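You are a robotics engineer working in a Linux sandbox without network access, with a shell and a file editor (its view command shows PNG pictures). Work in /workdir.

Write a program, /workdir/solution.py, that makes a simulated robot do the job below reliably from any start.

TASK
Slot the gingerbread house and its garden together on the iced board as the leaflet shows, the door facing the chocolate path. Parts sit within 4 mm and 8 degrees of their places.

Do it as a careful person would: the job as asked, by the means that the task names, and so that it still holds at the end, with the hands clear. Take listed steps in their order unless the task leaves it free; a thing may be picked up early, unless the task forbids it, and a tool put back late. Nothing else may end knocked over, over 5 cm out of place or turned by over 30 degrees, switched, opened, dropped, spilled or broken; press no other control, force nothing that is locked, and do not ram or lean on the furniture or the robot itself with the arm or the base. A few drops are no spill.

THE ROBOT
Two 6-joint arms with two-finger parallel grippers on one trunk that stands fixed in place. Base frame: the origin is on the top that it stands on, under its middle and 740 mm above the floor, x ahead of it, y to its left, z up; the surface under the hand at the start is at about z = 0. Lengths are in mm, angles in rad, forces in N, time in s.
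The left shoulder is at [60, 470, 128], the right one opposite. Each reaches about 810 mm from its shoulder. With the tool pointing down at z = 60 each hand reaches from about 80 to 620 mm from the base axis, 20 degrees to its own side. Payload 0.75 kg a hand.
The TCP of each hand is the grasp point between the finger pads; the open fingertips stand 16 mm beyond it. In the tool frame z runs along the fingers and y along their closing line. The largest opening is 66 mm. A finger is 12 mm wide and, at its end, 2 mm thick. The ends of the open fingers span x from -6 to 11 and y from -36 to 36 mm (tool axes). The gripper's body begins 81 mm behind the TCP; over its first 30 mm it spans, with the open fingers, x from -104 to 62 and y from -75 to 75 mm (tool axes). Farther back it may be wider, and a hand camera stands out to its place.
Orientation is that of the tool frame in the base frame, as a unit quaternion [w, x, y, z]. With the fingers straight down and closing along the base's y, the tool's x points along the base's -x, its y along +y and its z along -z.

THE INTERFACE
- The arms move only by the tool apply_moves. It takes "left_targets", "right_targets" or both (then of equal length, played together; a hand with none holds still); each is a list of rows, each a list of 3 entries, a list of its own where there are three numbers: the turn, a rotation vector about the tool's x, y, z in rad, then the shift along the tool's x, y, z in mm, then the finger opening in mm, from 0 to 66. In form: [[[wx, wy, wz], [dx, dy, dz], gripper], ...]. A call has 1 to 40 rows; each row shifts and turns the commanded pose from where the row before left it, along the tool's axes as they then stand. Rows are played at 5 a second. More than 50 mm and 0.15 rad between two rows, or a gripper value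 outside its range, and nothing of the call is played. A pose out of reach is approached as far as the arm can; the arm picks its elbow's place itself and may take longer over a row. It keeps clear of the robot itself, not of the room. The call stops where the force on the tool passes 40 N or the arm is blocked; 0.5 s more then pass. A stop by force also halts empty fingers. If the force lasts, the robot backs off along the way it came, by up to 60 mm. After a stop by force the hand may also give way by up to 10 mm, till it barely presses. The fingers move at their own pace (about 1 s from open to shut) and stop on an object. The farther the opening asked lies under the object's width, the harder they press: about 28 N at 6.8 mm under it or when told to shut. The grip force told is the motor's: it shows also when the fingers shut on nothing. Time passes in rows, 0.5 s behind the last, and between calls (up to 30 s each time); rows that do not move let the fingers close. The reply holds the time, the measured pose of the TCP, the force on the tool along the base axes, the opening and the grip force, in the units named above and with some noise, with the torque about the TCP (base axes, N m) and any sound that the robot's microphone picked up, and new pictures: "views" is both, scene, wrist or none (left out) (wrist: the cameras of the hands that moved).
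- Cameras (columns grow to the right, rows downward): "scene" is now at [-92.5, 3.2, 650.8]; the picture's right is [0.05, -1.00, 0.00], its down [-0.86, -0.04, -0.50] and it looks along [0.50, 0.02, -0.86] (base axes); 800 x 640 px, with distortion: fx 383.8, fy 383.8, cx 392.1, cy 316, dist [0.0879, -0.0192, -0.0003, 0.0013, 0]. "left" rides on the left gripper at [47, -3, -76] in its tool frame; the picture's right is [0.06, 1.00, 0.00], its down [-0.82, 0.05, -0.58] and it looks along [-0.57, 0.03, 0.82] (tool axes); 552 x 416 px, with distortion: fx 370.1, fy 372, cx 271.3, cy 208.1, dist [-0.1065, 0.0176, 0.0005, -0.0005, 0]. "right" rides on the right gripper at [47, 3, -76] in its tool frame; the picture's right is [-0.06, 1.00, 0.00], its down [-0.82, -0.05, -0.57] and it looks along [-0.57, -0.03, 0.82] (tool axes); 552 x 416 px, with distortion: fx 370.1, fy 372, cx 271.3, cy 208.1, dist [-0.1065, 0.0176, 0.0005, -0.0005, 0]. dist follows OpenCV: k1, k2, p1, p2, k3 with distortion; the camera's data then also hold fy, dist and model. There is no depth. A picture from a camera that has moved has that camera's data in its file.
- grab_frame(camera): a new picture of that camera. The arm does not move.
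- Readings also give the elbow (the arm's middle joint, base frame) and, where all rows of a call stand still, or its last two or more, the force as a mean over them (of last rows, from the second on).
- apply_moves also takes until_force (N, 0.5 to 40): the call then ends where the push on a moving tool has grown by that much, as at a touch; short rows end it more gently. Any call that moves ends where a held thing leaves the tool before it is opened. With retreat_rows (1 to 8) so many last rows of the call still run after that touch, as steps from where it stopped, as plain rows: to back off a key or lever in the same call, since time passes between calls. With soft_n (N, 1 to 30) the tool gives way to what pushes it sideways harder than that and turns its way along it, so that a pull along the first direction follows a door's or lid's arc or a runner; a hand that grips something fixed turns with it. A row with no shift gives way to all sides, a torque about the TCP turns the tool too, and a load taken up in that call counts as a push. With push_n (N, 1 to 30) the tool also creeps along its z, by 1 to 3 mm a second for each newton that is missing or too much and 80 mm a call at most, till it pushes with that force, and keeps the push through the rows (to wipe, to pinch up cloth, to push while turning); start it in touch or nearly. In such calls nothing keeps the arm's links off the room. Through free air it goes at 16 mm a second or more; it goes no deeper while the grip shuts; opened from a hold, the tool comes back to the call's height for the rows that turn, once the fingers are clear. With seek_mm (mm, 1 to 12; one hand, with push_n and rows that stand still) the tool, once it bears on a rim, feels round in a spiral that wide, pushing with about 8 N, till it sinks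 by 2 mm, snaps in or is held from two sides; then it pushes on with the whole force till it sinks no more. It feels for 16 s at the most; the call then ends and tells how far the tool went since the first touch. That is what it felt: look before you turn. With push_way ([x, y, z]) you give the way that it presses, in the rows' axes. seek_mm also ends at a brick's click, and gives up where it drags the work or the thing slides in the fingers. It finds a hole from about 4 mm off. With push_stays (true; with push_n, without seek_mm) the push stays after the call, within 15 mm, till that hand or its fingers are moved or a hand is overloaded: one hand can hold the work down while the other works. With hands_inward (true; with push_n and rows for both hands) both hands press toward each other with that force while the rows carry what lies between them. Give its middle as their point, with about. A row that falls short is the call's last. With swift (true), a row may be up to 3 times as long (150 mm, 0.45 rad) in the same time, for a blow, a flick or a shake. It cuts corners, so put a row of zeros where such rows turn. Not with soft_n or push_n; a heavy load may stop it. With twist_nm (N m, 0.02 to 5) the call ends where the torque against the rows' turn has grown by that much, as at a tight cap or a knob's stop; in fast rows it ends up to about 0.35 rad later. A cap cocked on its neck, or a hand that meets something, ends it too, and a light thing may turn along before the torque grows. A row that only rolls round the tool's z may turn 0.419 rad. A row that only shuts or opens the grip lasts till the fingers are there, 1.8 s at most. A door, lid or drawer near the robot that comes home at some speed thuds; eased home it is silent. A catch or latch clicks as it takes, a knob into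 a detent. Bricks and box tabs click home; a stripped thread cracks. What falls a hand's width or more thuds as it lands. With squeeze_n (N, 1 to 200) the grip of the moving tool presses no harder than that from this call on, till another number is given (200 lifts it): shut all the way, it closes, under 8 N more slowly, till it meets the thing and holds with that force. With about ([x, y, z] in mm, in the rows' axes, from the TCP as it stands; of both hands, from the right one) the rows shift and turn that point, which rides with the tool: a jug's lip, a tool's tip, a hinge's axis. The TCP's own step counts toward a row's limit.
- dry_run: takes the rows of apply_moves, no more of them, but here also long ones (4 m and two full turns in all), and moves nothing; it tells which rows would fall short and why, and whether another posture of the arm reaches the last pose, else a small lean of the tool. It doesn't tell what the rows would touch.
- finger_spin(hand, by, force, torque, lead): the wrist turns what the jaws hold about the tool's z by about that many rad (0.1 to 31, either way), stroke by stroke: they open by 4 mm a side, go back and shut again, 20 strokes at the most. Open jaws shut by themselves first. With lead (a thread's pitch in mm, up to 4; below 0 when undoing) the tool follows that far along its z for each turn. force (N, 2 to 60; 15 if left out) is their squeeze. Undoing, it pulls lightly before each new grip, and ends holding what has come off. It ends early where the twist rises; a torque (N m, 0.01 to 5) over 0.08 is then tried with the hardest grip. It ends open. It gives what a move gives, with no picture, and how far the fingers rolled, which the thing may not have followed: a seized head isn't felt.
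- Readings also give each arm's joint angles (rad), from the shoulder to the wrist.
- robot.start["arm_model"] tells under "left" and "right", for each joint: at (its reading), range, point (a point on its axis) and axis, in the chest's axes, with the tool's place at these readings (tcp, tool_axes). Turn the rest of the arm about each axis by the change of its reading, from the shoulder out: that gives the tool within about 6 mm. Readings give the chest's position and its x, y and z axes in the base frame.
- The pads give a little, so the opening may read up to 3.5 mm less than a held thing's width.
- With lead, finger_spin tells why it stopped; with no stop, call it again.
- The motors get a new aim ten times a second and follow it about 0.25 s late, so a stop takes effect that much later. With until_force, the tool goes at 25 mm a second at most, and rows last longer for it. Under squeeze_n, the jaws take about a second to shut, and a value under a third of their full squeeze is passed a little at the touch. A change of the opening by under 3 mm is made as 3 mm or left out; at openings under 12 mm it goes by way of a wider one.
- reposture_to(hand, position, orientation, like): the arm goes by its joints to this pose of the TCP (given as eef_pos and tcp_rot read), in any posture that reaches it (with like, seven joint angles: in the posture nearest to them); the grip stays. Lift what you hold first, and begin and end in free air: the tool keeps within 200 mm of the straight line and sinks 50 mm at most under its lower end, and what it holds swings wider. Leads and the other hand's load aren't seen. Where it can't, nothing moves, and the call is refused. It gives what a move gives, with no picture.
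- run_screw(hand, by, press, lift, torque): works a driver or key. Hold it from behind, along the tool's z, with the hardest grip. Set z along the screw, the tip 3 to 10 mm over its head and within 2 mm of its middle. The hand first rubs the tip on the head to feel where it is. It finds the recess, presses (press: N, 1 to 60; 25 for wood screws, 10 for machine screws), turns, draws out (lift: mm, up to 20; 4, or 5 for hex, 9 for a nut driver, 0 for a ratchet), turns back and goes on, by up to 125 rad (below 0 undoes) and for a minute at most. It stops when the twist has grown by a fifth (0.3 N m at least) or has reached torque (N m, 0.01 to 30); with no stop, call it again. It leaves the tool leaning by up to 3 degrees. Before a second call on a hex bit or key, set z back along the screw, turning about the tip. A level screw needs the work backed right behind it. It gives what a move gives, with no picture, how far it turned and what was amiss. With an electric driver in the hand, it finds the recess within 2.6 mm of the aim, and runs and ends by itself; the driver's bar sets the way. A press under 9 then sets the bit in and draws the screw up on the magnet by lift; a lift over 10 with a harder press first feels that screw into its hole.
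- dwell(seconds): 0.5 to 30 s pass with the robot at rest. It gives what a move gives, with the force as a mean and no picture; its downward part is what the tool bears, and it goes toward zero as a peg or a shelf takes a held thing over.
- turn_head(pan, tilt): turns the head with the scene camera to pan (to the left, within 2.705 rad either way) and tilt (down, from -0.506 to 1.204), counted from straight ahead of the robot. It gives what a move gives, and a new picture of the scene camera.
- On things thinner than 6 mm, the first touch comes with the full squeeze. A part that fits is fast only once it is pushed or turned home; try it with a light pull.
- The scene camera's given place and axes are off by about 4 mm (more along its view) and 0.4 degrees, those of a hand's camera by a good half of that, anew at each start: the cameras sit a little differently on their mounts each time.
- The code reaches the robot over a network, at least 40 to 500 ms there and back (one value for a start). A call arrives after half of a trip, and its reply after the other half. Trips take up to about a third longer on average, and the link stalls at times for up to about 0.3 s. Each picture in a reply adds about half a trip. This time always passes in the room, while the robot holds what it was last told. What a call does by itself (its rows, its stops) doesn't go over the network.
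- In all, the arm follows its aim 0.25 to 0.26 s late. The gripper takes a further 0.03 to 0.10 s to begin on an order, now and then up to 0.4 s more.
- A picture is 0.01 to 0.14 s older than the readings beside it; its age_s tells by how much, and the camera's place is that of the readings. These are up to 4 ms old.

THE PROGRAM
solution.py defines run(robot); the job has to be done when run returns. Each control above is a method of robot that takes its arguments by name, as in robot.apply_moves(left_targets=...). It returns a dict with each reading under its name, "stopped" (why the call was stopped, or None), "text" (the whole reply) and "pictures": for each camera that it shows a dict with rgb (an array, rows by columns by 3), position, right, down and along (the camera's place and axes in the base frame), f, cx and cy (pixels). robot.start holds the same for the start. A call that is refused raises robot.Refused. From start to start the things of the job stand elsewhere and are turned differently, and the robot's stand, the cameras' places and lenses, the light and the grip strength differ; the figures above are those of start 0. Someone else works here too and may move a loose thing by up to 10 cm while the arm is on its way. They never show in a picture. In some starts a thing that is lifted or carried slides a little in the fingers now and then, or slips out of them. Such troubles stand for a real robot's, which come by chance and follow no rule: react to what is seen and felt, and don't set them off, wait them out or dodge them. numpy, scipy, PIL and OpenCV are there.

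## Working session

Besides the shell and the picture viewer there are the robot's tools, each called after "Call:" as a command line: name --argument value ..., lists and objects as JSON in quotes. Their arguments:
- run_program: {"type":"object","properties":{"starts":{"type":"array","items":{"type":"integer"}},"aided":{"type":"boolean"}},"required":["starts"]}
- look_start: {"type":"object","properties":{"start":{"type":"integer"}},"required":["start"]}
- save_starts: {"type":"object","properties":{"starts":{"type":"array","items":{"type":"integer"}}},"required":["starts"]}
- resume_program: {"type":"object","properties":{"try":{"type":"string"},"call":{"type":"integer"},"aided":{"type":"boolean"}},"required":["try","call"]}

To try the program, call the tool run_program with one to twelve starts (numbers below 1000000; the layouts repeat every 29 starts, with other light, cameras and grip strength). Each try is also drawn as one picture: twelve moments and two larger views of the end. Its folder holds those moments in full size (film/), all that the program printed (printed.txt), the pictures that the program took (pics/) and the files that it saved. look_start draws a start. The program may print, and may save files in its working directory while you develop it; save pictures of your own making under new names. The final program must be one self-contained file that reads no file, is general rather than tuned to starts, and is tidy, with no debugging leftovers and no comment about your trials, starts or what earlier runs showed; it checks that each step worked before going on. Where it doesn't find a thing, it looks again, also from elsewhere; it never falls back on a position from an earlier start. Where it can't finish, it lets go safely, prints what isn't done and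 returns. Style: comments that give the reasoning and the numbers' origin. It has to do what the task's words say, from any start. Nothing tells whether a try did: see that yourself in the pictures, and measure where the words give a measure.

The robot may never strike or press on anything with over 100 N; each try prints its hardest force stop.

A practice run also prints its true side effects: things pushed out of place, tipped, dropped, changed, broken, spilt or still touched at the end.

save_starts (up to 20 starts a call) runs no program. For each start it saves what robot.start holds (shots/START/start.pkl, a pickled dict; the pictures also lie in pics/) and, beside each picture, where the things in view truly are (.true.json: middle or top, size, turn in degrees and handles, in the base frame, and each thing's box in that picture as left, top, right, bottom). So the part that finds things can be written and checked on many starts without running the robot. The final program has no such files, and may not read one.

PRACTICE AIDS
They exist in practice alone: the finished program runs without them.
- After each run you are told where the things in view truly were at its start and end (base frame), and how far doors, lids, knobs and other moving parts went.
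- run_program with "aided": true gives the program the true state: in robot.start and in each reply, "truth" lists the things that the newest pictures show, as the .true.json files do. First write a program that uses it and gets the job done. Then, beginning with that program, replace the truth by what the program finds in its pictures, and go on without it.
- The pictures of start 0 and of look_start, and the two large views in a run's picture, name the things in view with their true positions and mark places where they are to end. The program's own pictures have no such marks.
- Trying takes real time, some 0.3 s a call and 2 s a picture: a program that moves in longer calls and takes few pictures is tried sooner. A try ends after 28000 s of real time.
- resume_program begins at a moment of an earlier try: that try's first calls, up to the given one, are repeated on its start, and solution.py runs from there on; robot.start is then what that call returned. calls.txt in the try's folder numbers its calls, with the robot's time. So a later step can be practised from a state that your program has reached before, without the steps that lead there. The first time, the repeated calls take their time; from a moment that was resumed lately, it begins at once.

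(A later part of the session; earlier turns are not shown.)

View /workdir/tmp/m.png

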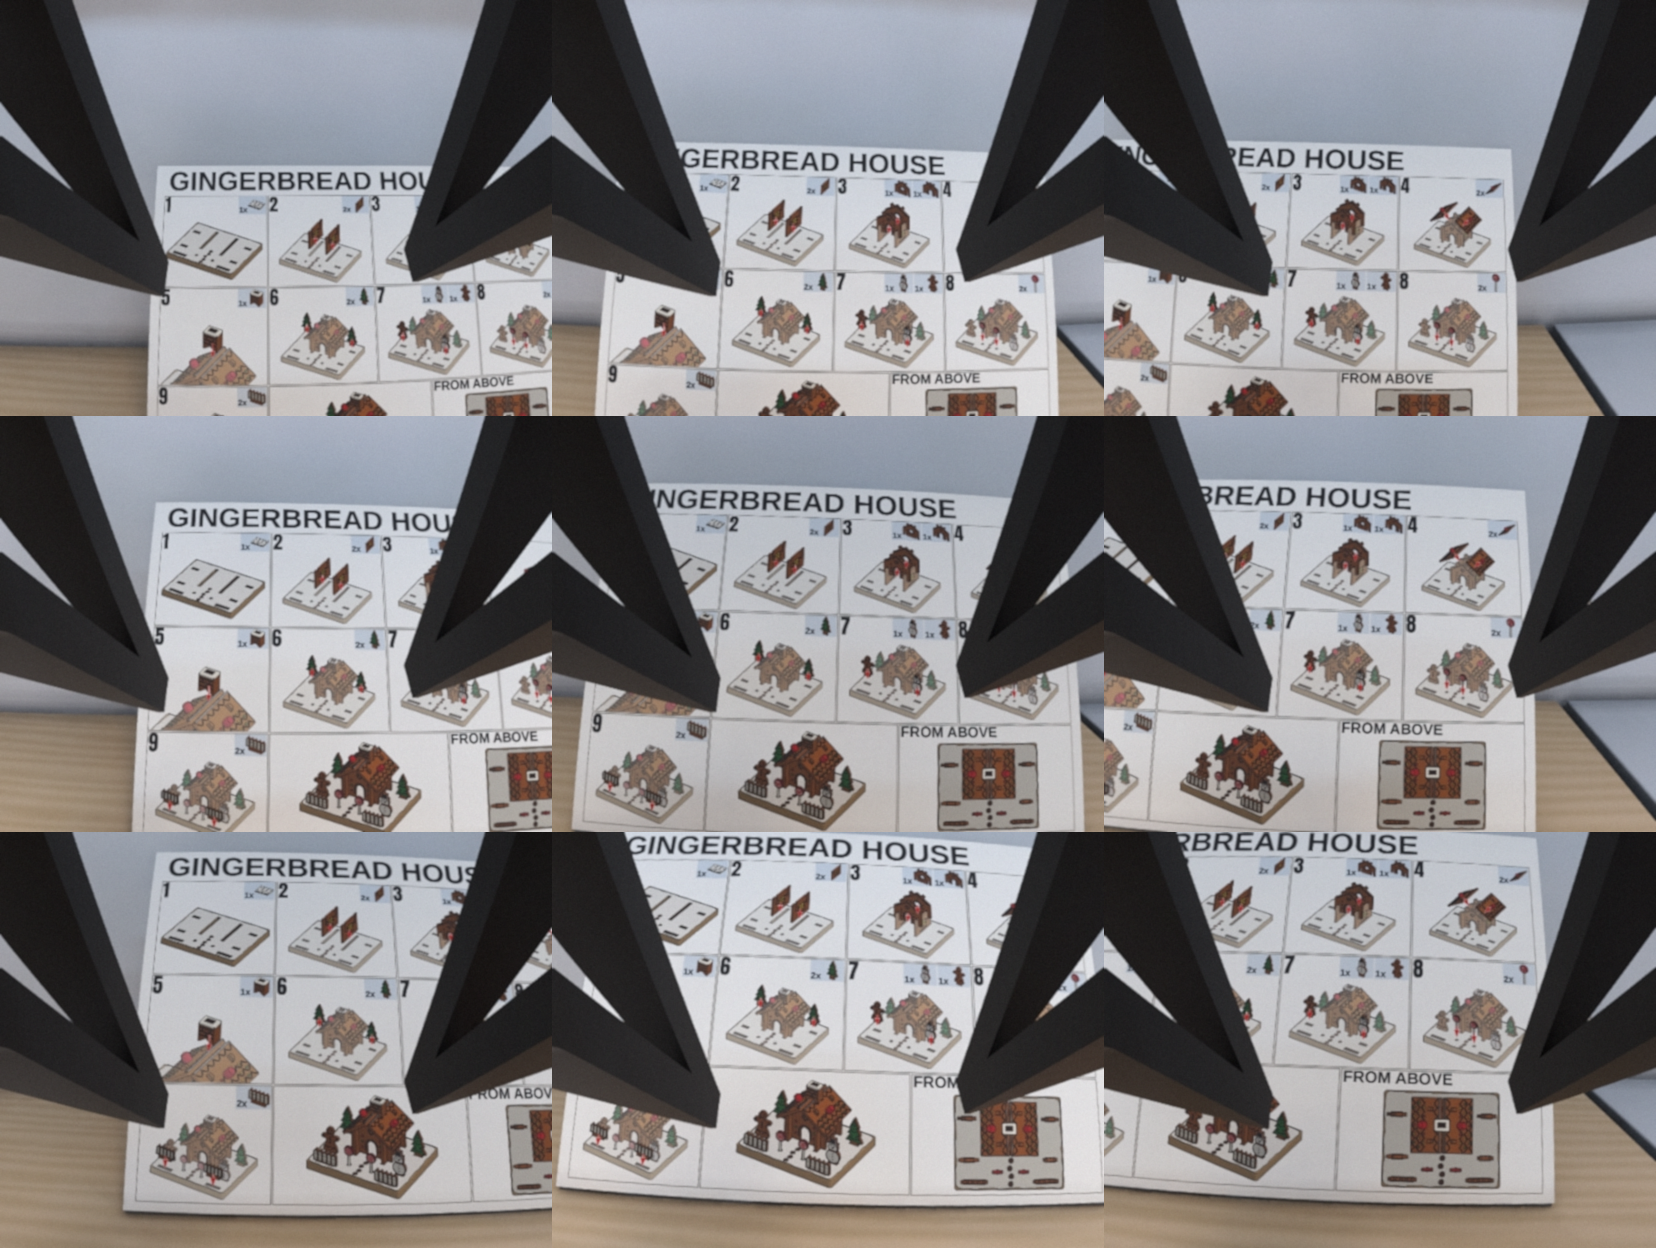

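```bash
cd /workdir; mkdir -p dev; cat > dev/xl.py <<'E'
import numpy as np, os, sys, pickle, time
from scipy.spatial.transform import Rotation as Rot
def q2R(q): return Rot.from_quat([q[1],q[2],q[3],q[0]]).as_matrix()
DOWN=np.diag([-1.,1,-1])
def Rz(d): return Rot.from_euler('z',d,degrees=True).as_matrix()
def Ry(d): return Rot.from_euler('y',d,degrees=True).as_matrix()
def Rx(d): return Rot.from_euler('x',d,degrees=True).as_matrix()
LOG=[]
def save(): pickle.dump(LOG,open('log.pkl','wb'))
class Arm:
    def __init__(s,robot,side):
        s.r=robot;s.side=side
        s.p=np.array(robot.start[side+'_eef_pos']);s.R=q2R(robot.start[side+'_tcp_rot']);s.g=66
    def go(s,p,R,g=None,views='none',step=30,still=1,tag='',**k):
        if g is not None:s.g=g
        p=np.array(p,float)
        w=Rot.from_matrix(s.R.T@R).as_rotvec()
        n=int(max(1,np.ceil(np.linalg.norm(p-s.p)/step),np.ceil(np.linalg.norm(w)/0.12)))
        rows=[];d=(p-s.p)/n;Rc=s.R
        for i in range(n):
            rows.append([(w/n).tolist(),(Rc.T@d).tolist(),s.g]);Rc=Rc@Rot.from_rotvec(w/n).as_matrix()
        rows+=[[[0,0,0],[0,0,0],s.g]]*still
        o=s.r.apply_moves(**{s.side+'_targets':rows},views=views,**k)
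        s.p=p;s.R=R
        pm=np.array(o[s.side+'_eef_pos']);Rm=q2R(o[s.side+'_tcp_rot']);s.pm=pm;s.Rm=Rm
        print(len(LOG),tag,s.side,'t',o['t'],'cmd',p.round(1),'err',(pm-p).round(1),np.degrees(Rot.from_matrix(Rm@R.T).as_rotvec()).round(1),o['stopped'],o[s.side+'_ft_force'],o[s.side+'_finger_gap'])
        LOG.append(dict(side=s.side,p=p,R=R,o=o,tag=tag))
        return o
    def look(s,target,R,dist,tag=''):
        "put target on a ray in the upper middle of the picture, dist from the camera"
        ray=np.array([-np.sin(np.radians(22)),0,np.cos(np.radians(22))])
        pt=np.array([47,0,-76])+dist*ray
        return s.go(np.array(target)-R@pt,R,views='wrist',tag=tag)
E
cat > solution.py <<'E'
import sys; sys.path.insert(0,'/workdir/dev')
from xl import *
def run(robot):
    L=Arm(robot,'left');R=Arm(robot,'right')
    L.go([300,450,280],DOWN)
    R.go([330,-230,300],DOWN)
    for z in (215,150,95):
        for y in (-90,-180,-270,-350):
            R.go([490 if z>100 else 480,y,z],Ry(-45)@DOWN,views='wrist',tag='leaf')
    R.go([400,-300,250],DOWN)
    # roof, fences, chimney, lollipops
    for yaw in (0,60,120,-60,-120):
        for tg,c in (('roof',[265,-325,26]),('fence',[390,-197,40]),('chim',[265,-195,45])):
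            R.look(c,Rz(yaw)@Ry(10)@DOWN,190,tag=tg)
        if yaw==120: R.go([300,-250,220],DOWN)
    R.go([300,-300,220],DOWN)
    for tg,c in (('roof',[265,-325,26]),('chim',[245,-195,45]),('lolli',[310,-195,55])):
        R.look(c,Ry(-35)@DOWN,170,tag=tg)
    R.go([300,-400,280],DOWN)
    for yaw in (0,-60,-120,60):
        L.look([314,43,26],Rz(yaw)@Ry(10)@DOWN,330,tag='board')
    for c in ([360,110,26],[360,-20,26],[260,-20,26],[260,110,26]):
        L.look(c,Ry(15)@DOWN,200,tag='board')
    L.go([300,300,280],DOWN)
    for yaw in (0,45,90,-45,-90):
        for c in ([340,400,70],[340,280,70]):
            L.look(c,Rz(yaw)@Ry(0)@DOWN,230,tag='rack')
        if yaw==90: L.go([300,300,280],DOWN)
    L.go([300,300,280],DOWN)
    save()
E
```

```text
(no output)
```

Call:
run_program --starts '[21]' --aided true

```text
start 21: the program ran to its end; ended at 124 s after 57 calls; force stops 0; side effects: none; picture: runs/005_start21/film.png
truly, at the start (base frame, mm): iced house board middle [314.0, 43.0, 13.0], turned -89.0 degrees; gingerbread side wall middle [320.0, 396.0, 54.0], turned -84.0 degrees; door gable middle [370.0, 402.0, 67.0], turned -84.0 degrees; gingerbread roof panel middle [265.0, -325.0, 32.0], turned 0.0 degrees; biscuit tree middle [433.0, 288.0, 56.0], turned -84.0 degrees; biscuit fence middle [415.0, -197.0, 33.0], turned -90.0 degrees; lollipop middle [310.0, -169.0, 45.0], turned -90.0 degrees; gingerbread side wall middle [270.0, 391.0, 54.0], turned -84.0 degrees; window gable middle [419.0, 408.0, 67.0], turned -84.0 degrees; gingerbread roof panel middle [385.0, -325.0, 32.0], turned 0.0 degrees; biscuit tree middle [383.0, 283.0, 56.0], turned -84.0 degrees; biscuit fence middle [365.0, -197.0, 33.0], turned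 -90.0 degrees; lollipop middle [310.0, -222.0, 45.0], turned -90.0 degrees; gingerbread chimney middle [245.0, -195.0, 41.0], turned -90.0 degrees; gingerbread man middle [333.0, 277.0, 54.0], turned -84.0 degrees; biscuit snowman middle [284.0, 272.0, 54.0], turned -84.0 degrees
truly, at the end (base frame, mm): iced house board middle [314.0, 43.0, 13.0], turned -89.0 degrees; gingerbread side wall middle [320.0, 396.0, 54.0], turned -84.0 degrees; door gable middle [370.0, 402.0, 67.0], turned -84.0 degrees; gingerbread roof panel middle [265.0, -325.0, 32.0], turned 0.0 degrees; biscuit tree middle [433.0, 288.0, 56.0], turned -84.0 degrees; biscuit fence middle [415.0, -197.0, 33.0], turned -90.0 degrees; lollipop middle [310.0, -169.0, 45.0], turned -90.0 degrees; gingerbread side wall middle [270.0, 391.0, 54.0], turned -84.0 degrees; window gable middle [419.0, 408.0, 67.0], turned -84.0 degrees; gingerbread roof panel middle [385.0, -325.0, 32.0], turned 0.0 degrees; biscuit tree middle [383.0, 283.0, 56.0], turned -84.0 degrees; biscuit fence middle [365.0, -197.0, 33.0], turned -90.0 degrees; lollipop middle [310.0, -222.0, 45.0], turned -90.0 degrees; gingerbread chimney middle [245.0, -195.0, 41.0], turned -90.0 degrees; gingerbread man middle [333.0, 277.0, 54.0], turned -84.0 degrees; biscuit snowman middle [284.0, 272.0, 54.0], turned -84.0 degrees
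0.1] None [-8.3, 15.2, -10.2] 66.0
37 board left t 85.2 cmd [296.2  73.8 265.8] err [ 2.7 -2.6 -9.6] [1.  0.7 0.1] None [10.1, -15.9, 7.0] 66.0
38 board left t 87.9 cmd [331.8  73.8 265.8] err [ 0.  -3.5 -6.8] [ 0.6  0.7 -0.1] None [8.6, -15.1, 8.2] 66.0
39 board left t 89.2 cmd [296.2  12.2 265.8] err [31.5 58.5  5.1] [   0.2   -1.2 -167.4] None [-5.1, 9.3, -3.8] 66.0
40 board left t 91.9 cmd [361.4 110.  138.9] err [ -73.1 -149.2    6.8] [-1.000e-01 -9.000e-01 -1.664e+02] None [-2.9, 7.0, 0.2] 66.0
41 board left t 93.8 cmd [361.4 -20.  138.9] err [-104.2  103.9   -9.3] [  -0.6    1.2 -167. ] None [3.2, -12.1, 1.7] 66.0
42 board left t 95.5 cmd [261.4 -20.  138.9] err [ 91.1 131.7   2.8] [ 1.000e-01 -9.000e-01 -1.668e+02] None [-5.7, 7.2, -0.2] 66.0
43 board left t 97.4 cmd [261.4 110.  138.9] err [ 124.6 -126.6    4.6] [-1.000e-01 -1.200e+00 -1.667e+02] None [-6.7, 12.7, -2.8] 66.0
44  left t 98.4 cmd [300. 300. 280.] err [  85.6 -317.6 -135.5] [  21.8    1.3 -165.1] None [-4.3, 9.9, -0.5] 66.0
45 rack left t 99.2 cmd [300.8 400.  207.3] err [  84.9 -419.5  -64.8] [  21.8    1.2 -165.1] None [-0.8, 3.9, 0.2] 66.0
46 rack left t 101.2 cmd [300.8 280.  207.3] err [  55.  -184.2  -81.5] [  20.5    3.7 -165.8] None [7.6, -11.7, 0.4] 66.0
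47 rack left t 103.5 cmd [312.3 372.3 207.3] err [  56.3 -365.7  -68. ] [  22.2    1.2 -165.6] None [-9.2, 15.0, -3.3] 66.0
48 rack left t 105.2 cmd [312.3 252.3 207.3] err [  27.1 -132.6  -82.3] [  21.     3.3 -165.7] None [5.7, -10.9, 0.8] 66.0
49 rack left t 107.5 cmd [340.  360.8 207.3] err [-2.000e-01 -3.507e+02 -7.580e+01] [  21.8    0.9 -165.2] None [-5.6, 13.6, -4.0] 66.0
50 rack left t 109.2 cmd [340.  240.8 207.3] err [ -29.4 -115.7  -88.9] [  21.     3.  -165.5] None [5.2, -10.7, 0.6] 66.0
51  left t 112.9 cmd [300. 300. 280.] err [  42.4 -225.4  -68.2] [  22.     0.7 -165.2] None [-6.4, 11.2, -5.2] 66.0
52 rack left t 114.8 cmd [312.3 427.7 207.3] err [  60.2 -449.3  -52.2] [  21.    -0.9 -155.5] None [-3.7, 9.3, -1.7] 66.0
53 rack left t 116.7 cmd [312.3 307.7 207.3] err [  12.8 -220.7  -73.1] [  20.3    1.5 -156.3] None [5.4, -12.0, 2.1] 66.0
54 rack left t 118.6 cmd [340.  439.2 207.3] err [   7.1 -456.1  -59. ] [  20.3   -2.4 -146.8] None [-7.5, 17.1, -5.4] 66.0
55 rack left t 120.3 cmd [340.  319.2 207.3] err [ -54.6 -234.5  -82.6] [ 1.980e+01  1.000e-01 -1.476e+02] None [5.9, -11.5, 0.9] 66.0
56  left t 124.0 cmd [300. 300. 280.] err [ -10.4 -182.9  -80. ] [  20.2    0.2 -148.2] None [1.1, -1.8, -4.9] 66.0
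```

```bash
cd /workdir; head -44 runs/005_start21/printed.txt; python3 - <<'E'
import cv2,numpy as np,pickle
L=pickle.load(open('runs/005_start21/log.pkl','rb'))
for i in (38,39,44,45): print(L[i]['o']['text'][:300]); print('..',L[i]['o']['text'][-600:])
ims=[l['o']['pictures']['right']['rgb'][::-1,::-1,::-1] for l in L if l['tag']=='leaf']
cv2.imwrite('tmp/m.png',np.vstack([np.hstack(ims[i*4:i*4+4]) for i in range(3)]))
ims=[l['o']['pictures']['right']['rgb'][::-1,::-1,::-1] for l in L if l['tag'] in('roof','fence','chim','lolli')]
ims+=[ims[0]*0]*2
cv2.imwrite('tmp/m2.png',np.vstack([np.hstack(ims[i*4:i*4+4]) for i in range(5)]))
E
```

```text
0  left t 3.8 cmd [300. 450. 280.] err [ 3.9  2.6 -5.7] [-0.9  1.   0.1] None [4.7, -1.1, -1.9] 66.0
1  right t 5.1 cmd [ 330. -230.  300.] err [-2.1 -2.   1.8] [ 0.2 -0.2  0. ] None [-7.6, -7.7, -8.4] 66.0
2 leaf right t 7.5 cmd [490. -90. 215.] err [-2.2 -2.2  0.2] [-0.3  0.6 -0.2] None [-8.8, -11.2, -3.1] 66.0
3 leaf right t 9.0 cmd [ 490. -180.  215.] err [  1.3   2.9 -13.8] [-1.1  1.3 -0.3] None [8.7, 10.6, 1.1] 66.0
4 leaf right t 10.5 cmd [ 490. -270.  215.] err [  1.3   2.9 -10.1] [-0.6  1.3 -0.1] None [8.8, 8.3, 1.5] 66.0
5 leaf right t 12.0 cmd [ 490. -350.  215.] err [ 1.4  0.9 -7.8] [-0.2  1.4 -0.2] None [9.1, 6.4, 1.3] 66.0
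6 leaf right t 14.7 cmd [490. -90. 150.] err [-1.7 -2.6  1.5] [-0.   0.2  0.1] None [-7.8, -10.5, -1.1] 66.0
7 leaf right t 16.2 cmd [ 490. -180.  150.] err [  0.1   1.5 -13.8] [-0.8  1.4 -0.4] None [8.6, 10.1, -1.6] 66.0
8 leaf right t 17.7 cmd [ 490. -270.  150.] err [ -0.3   1.8 -10.5] [-0.6  1.3 -0.1] None [8.4, 6.9, -1.4] 66.0
9 leaf right t 19.2 cmd [ 490. -350.  150.] err [ 0.1  0.8 -9.7] [-0.2  1.5 -0.1] None [10.2, 5.5, -1.1] 66.0
10 leaf right t 21.9 cmd [480. -90.  95.] err [-0.5 -1.5  1.9] [0.  0.1 0. ] None [-6.9, -10.8, -0.1] 66.0
11 leaf right t 23.4 cmd [ 480. -180.   95.] err [ -1.    0.9 -12.1] [-1.   1.3 -0.2] None [8.1, 9.3, -2.8] 66.0
12 leaf right t 24.9 cmd [ 480. -270.   95.] err [-0.4  0.6 -9.4] [-0.4  1.3 -0.3] None [7.7, 7.6, -3.1] 66.0
13 leaf right t 26.4 cmd [ 480. -350.   95.] err [-0.6  1.  -8.6] [-0.   1.3 -0.3] None [9.5, 5.3, -2.3] 66.0
14  right t 28.8 cmd [ 400. -300.  250.] err [-1.9 -3.1  2. ] [ 0.5 -0.3 -0.2] None [-8.7, -5.3, -6.1] 66.0
15 roof right t 31.0 cmd [ 258.6 -325.   128.8] err [ 0.8 -0.6 -1.5] [-0.4  0.4 -0.1] None [7.9, 4.9, 1.2] 66.0
16 fence right t 33.1 cmd [ 383.6 -197.   142.8] err [-2.  -2.6  1.2] [ 0.1 -0.4 -0.1] None [-9.6, -8.0, -2.3] 66.0
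17 chim right t 35.0 cmd [ 258.6 -195.   147.8] err [ 2.4 -0.4 -6.6] [-1.2  0.4 -0. ] None [7.7, 8.2, 0.6] 66.0
18 roof right t 37.7 cmd [ 261.8 -330.6  128.8] err [-0.4  1.7 -2. ] [-0.5  0.5 -0.1] None [6.5, 7.6, 0.6] 66.0
19 fence right t 39.8 cmd [ 386.8 -202.6  142.8] err [-1.6 -2.7  2.3] [ 0.1 -0.1 -0. ] None [-10.0, -9.2, -3.7] 66.0
20 chim right t 41.7 cmd [ 261.8 -200.6  147.8] err [ 1.8  0.1 -6.6] [-1.1  0.6  0. ] None [7.7, 9.4, 1.1] 66.0
21 roof right t 44.4 cmd [ 268.2 -330.6  128.8] err [-0.   1.2 -2.5] [-0.4  0.7 -0.2] None [7.1, 7.1, 1.4] 66.0
22 fence right t 46.5 cmd [ 393.2 -202.6  142.8] err [-0.5 -3.1  2.2] [-0.  -0.2 -0.3] None [-8.9, -9.1, -3.8] 66.0
23 chim right t 48.4 cmd [ 268.2 -200.6  147.8] err [ 0.9 -0.6 -6.5] [-1.4  0.5 -0. ] None [7.9, 9.5, 1.3] 66.0
24  right t 52.9 cmd [ 300. -250.  220.] err [-1.  -0.6 -9. ] [-1.1  0.9  0.3] None [0.3, 0.3, -6.1] 66.0
25 roof right t 55.5 cmd [ 261.8 -319.4  128.8] err [ 0.4  0.6 -1.3] [-0.2  0.3  0.5] None [9.0, 5.1, 1.1] 66.0
26 fence right t 57.6 cmd [ 386.8 -191.4  142.8] err [-2.4 -3.1  2.6] [ 0.4 -0.4  0.1] None [-9.2, -6.5, -3.3] 66.0
27 chim right t 59.5 cmd [ 261.8 -189.4  147.8] err [ 0.9 -1.2 -4.6] [-0.8  0.5  0.1] None [7.8, 8.6, 1.2] 66.0
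28 roof right t 62.2 cmd [ 268.2 -319.4  128.8] err [-0.4  0.3 -1. ] [-0.2  0.5  0.3] None [6.6, 4.7, 1.5] 66.0
29 fence right t 64.3 cmd [ 393.2 -191.4  142.8] err [-1.9 -3.5  2.7] [ 0.2 -0.2 -0.1] None [-7.4, -6.8, -3.4] 66.0
30 chim right t 66.2 cmd [ 268.2 -189.4  147.8] err [ 1.3 -1.2 -4.6] [-1.   0.4 -0. ] None [6.7, 8.2, 1.7] 66.0
31  right t 70.7 cmd [ 300. -300.  220.] err [-0.7  0.3 -7.3] [-0.5  1.  -0.1] None [0.7, 0.8, -5.9] 66.0
32 roof right t 72.8 cmd [ 204.5 -325.    83.3] err [ 1.1 -0.8  4.8] [ 0.6 -0.4 -0.3] None [0.0, 0.7, 4.8] 66.0
33 chim right t 74.7 cmd [ 184.5 -195.   102.3] err [ 0.5 -4.8  1.3] [-0.  -0.5  0.1] None [0.3, -8.9, -1.2] 66.0
34 lolli right t 76.2 cmd [ 249.5 -195.   112.3] err [-2.3 -5.7  1.6] [-0.1 -0.3 -0.3] None [-3.7, -7.8, 0.2] 66.0
35  right t 78.9 cmd [ 300. -400.  280.] err [-3.4 -2.7  0. ] [ 0.3 -0.3 -0.1] None [-6.3, -1.2, -7.0] 66.0
36 board left t 82.5 cmd [278.5  43.  265.8] err [0.9 2.1 4.8] [-0.8 -0.5  0.1] None [-8.3, 15.2, -10.2] 66.0
37 board left t 85.2 cmd [296.2  73.8 265.8] err [ 2.7 -2.6 -9.6] [1.  0.7 0.1] None [10.1, -15.9, 7.0] 66.0
38 board left t 87.9 cmd [331.8  73.8 265.8] err [ 0.  -3.5 -6.8] [ 0.6  0.7 -0.1] None [8.6, -15.1, 8.2] 66.0
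39 board left t 89.2 cmd [296.2  12.2 265.8] err [31.5 58.5  5.1] [   0.2   -1.2 -167.4] None [-5.1, 9.3, -3.8] 66.0
40 board left t 91.9 cmd [361.4 110.  138.9] err [ -73.1 -149.2    6.8] [-1.000e-01 -9.000e-01 -1.664e+02] None [-2.9, 7.0, 0.2] 66.0
41 board left t 93.8 cmd [361.4 -20.  138.9] err [-104.2  103.9   -9.3] [  -0.6    1.2 -167. ] None [3.2, -12.1, 1.7] 66.0
42 board left t 95.5 cmd [261.4 -20.  138.9] err [ 91.1 131.7   2.8] [ 1.000e-01 -9.000e-01 -1.668e+02] None [-5.7, 7.2, -0.2] 66.0
43 board left t 97.4 cmd [261.4 110.  138.9] err [ 124.6 -126.6    4.6] [-1.000e-01 -1.200e+00 -1.667e+02] None [-6.7, 12.7, -2.8] 66.0
t: 87.9
left_eef_pos: [331.8, 70.3, 259.0]
left_tcp_rot: [-0.051, 0.863, 0.496, 0.073]
left_ft_force: [8.6, -15.1, 8.2]
left_moment: [0.2, 0.22, 0.05]
left_finger_gap: 66.0
left_finger_force: 0.1
left_joint angles: [1.035, 0.656, 0.0, 0.48, -0.173, 2.1, -1.145]
left_elbow: [178.0, 271.8, 329.0]
righ
.. : 0.1
left_joint angles: [1.035, 0.656, 0.0, 0.48, -0.173, 2.1, -1.145]
left_elbow: [178.0, 271.8, 329.0]
right_eef_pos: [297.6, -403.0, 281.6]
right_tcp_rot: [0.003, 0.001, 1.0, 0.004]
right_ft_force: [-4.4, -0.7, -3.1]
right_moment: [-0.02, -0.19, -0.04]
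right_finger_gap: 66.0
right_finger_force: 0.1
right_joint angles: [0.271, -0.361, 0.0, 1.759, 0.005, 1.737, 0.274]
right_elbow: [12.1, -483.0, 430.1]
left joints allow a turn about the tool's z of: [1.92, -4.189]
chest position: [-0.0, 0.0, 128.0]
chest axes: [[1.0, 0.0, 0.0], [0.0, 1.0, 0.0], [0.0, 0.0, 1.0]]
head pan, tilt: [0.129, 0.857]
t: 89.2
left_eef_pos: [327.7, 70.7, 270.9]
left_tcp_rot: [-0.045, 0.803, 0.59, 0.068]
left_ft_force: [-5.1, 9.3, -3.8]
left_moment: [-0.21, -0.19, -0.03]
left_finger_gap: 66.0
left_finger_force: 0.0
left_joint angles: [1.033, 0.723, 0.0, 0.309, -0.159, 2.208, -0.93]
left_elbow: [184.0, 261.1, 314.0]
.. s far as the arm can: row 3 (row 3: joint 5 at its end (1 is at the shoulder); short by 4.0 mm and 0.122 rad)
right_eef_pos: [297.7, -403.0, 281.7]
right_tcp_rot: [0.003, 0.002, 1.0, 0.004]
right_ft_force: [-3.6, -0.6, -2.5]
right_moment: [0.0, -0.16, 0.0]
right_finger_gap: 66.0
right_finger_force: 0.2
right_joint angles: [0.271, -0.361, 0.0, 1.758, 0.005, 1.737, 0.274]
right_elbow: [12.1, -483.0, 430.1]
left joints allow a turn about the tool's z of: [2.094, -3.84]
chest position: [-0.0, 0.0, 128.0]
chest axes: [[1.0, 0.0, 0.0], [0.0, 1.0, 0.0], [0.0, 0.0, 1.0]]
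head pan, tilt: [0.129, 0.857]
t: 98.4
left_eef_pos: [385.6, -17.6, 144.5]
left_tcp_rot: [-0.008, 0.985, 0.117, 0.13]
left_ft_force: [-4.3, 9.9, -0.5]
left_moment: [-0.28, -0.09, -0.08]
left_finger_gap: 66.0
left_finger_force: 0.0
left_joint angles: [1.065, 0.977, 0.0, 0.286, -0.253, 1.785, -1.906]
left_elbow: [197.0, 223.0, 247.
.. ch, approached as far as the arm can: row 1 (row 1: the arm is stretched; short by 29.0 mm and 0.035 rad)
right_eef_pos: [298.1, -402.9, 282.0]
right_tcp_rot: [0.003, 0.002, 1.0, 0.004]
right_ft_force: [-2.2, -0.5, -0.9]
right_moment: [-0.03, -0.13, -0.03]
right_finger_gap: 66.0
right_finger_force: 0.1
right_joint angles: [0.271, -0.36, 0.0, 1.756, 0.007, 1.737, 0.274]
right_elbow: [12.1, -483.0, 430.1]
left joints allow a turn about the tool's z of: [1.047, -4.887]
chest position: [-0.0, 0.0, 128.0]
chest axes: [[1.0, 0.0, 0.0], [0.0, 1.0, 0.0], [0.0, 0.0, 1.0]]
head pan, tilt: [0.129, 0.857]
t: 99.2
left_eef_pos: [385.7, -19.5, 142.5]
left_tcp_rot: [-0.007, 0.985, 0.117, 0.13]
left_ft_force: [-0.8, 3.9, 0.2]
left_moment: [-0.3, -0.07, -0.08]
left_finger_gap: 66.0
left_finger_force: 0.0
left_joint angles: [1.066, 1.011, 0.0, 0.225, -0.255, 1.812, -1.911]
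left_elbow: [198.0, 220.0, 237.2]
..  reach, approached as far as the arm can: row 1 (row 1: the arm is stretched; short by 22.0 mm and 0.0 rad)
right_eef_pos: [298.1, -402.9, 282.0]
right_tcp_rot: [0.003, 0.002, 1.0, 0.004]
right_ft_force: [-1.7, -1.0, -1.4]
right_moment: [0.0, -0.09, -0.05]
right_finger_gap: 66.0
right_finger_force: 0.2
right_joint angles: [0.271, -0.36, 0.0, 1.756, 0.007, 1.737, 0.274]
right_elbow: [12.1, -483.0, 430.1]
left joints allow a turn about the tool's z of: [1.047, -4.887]
chest position: [-0.0, 0.0, 128.0]
chest axes: [[1.0, 0.0, 0.0], [0.0, 1.0, 0.0], [0.0, 0.0, 1.0]]
head pan, tilt: [0.129, 0.857]
```

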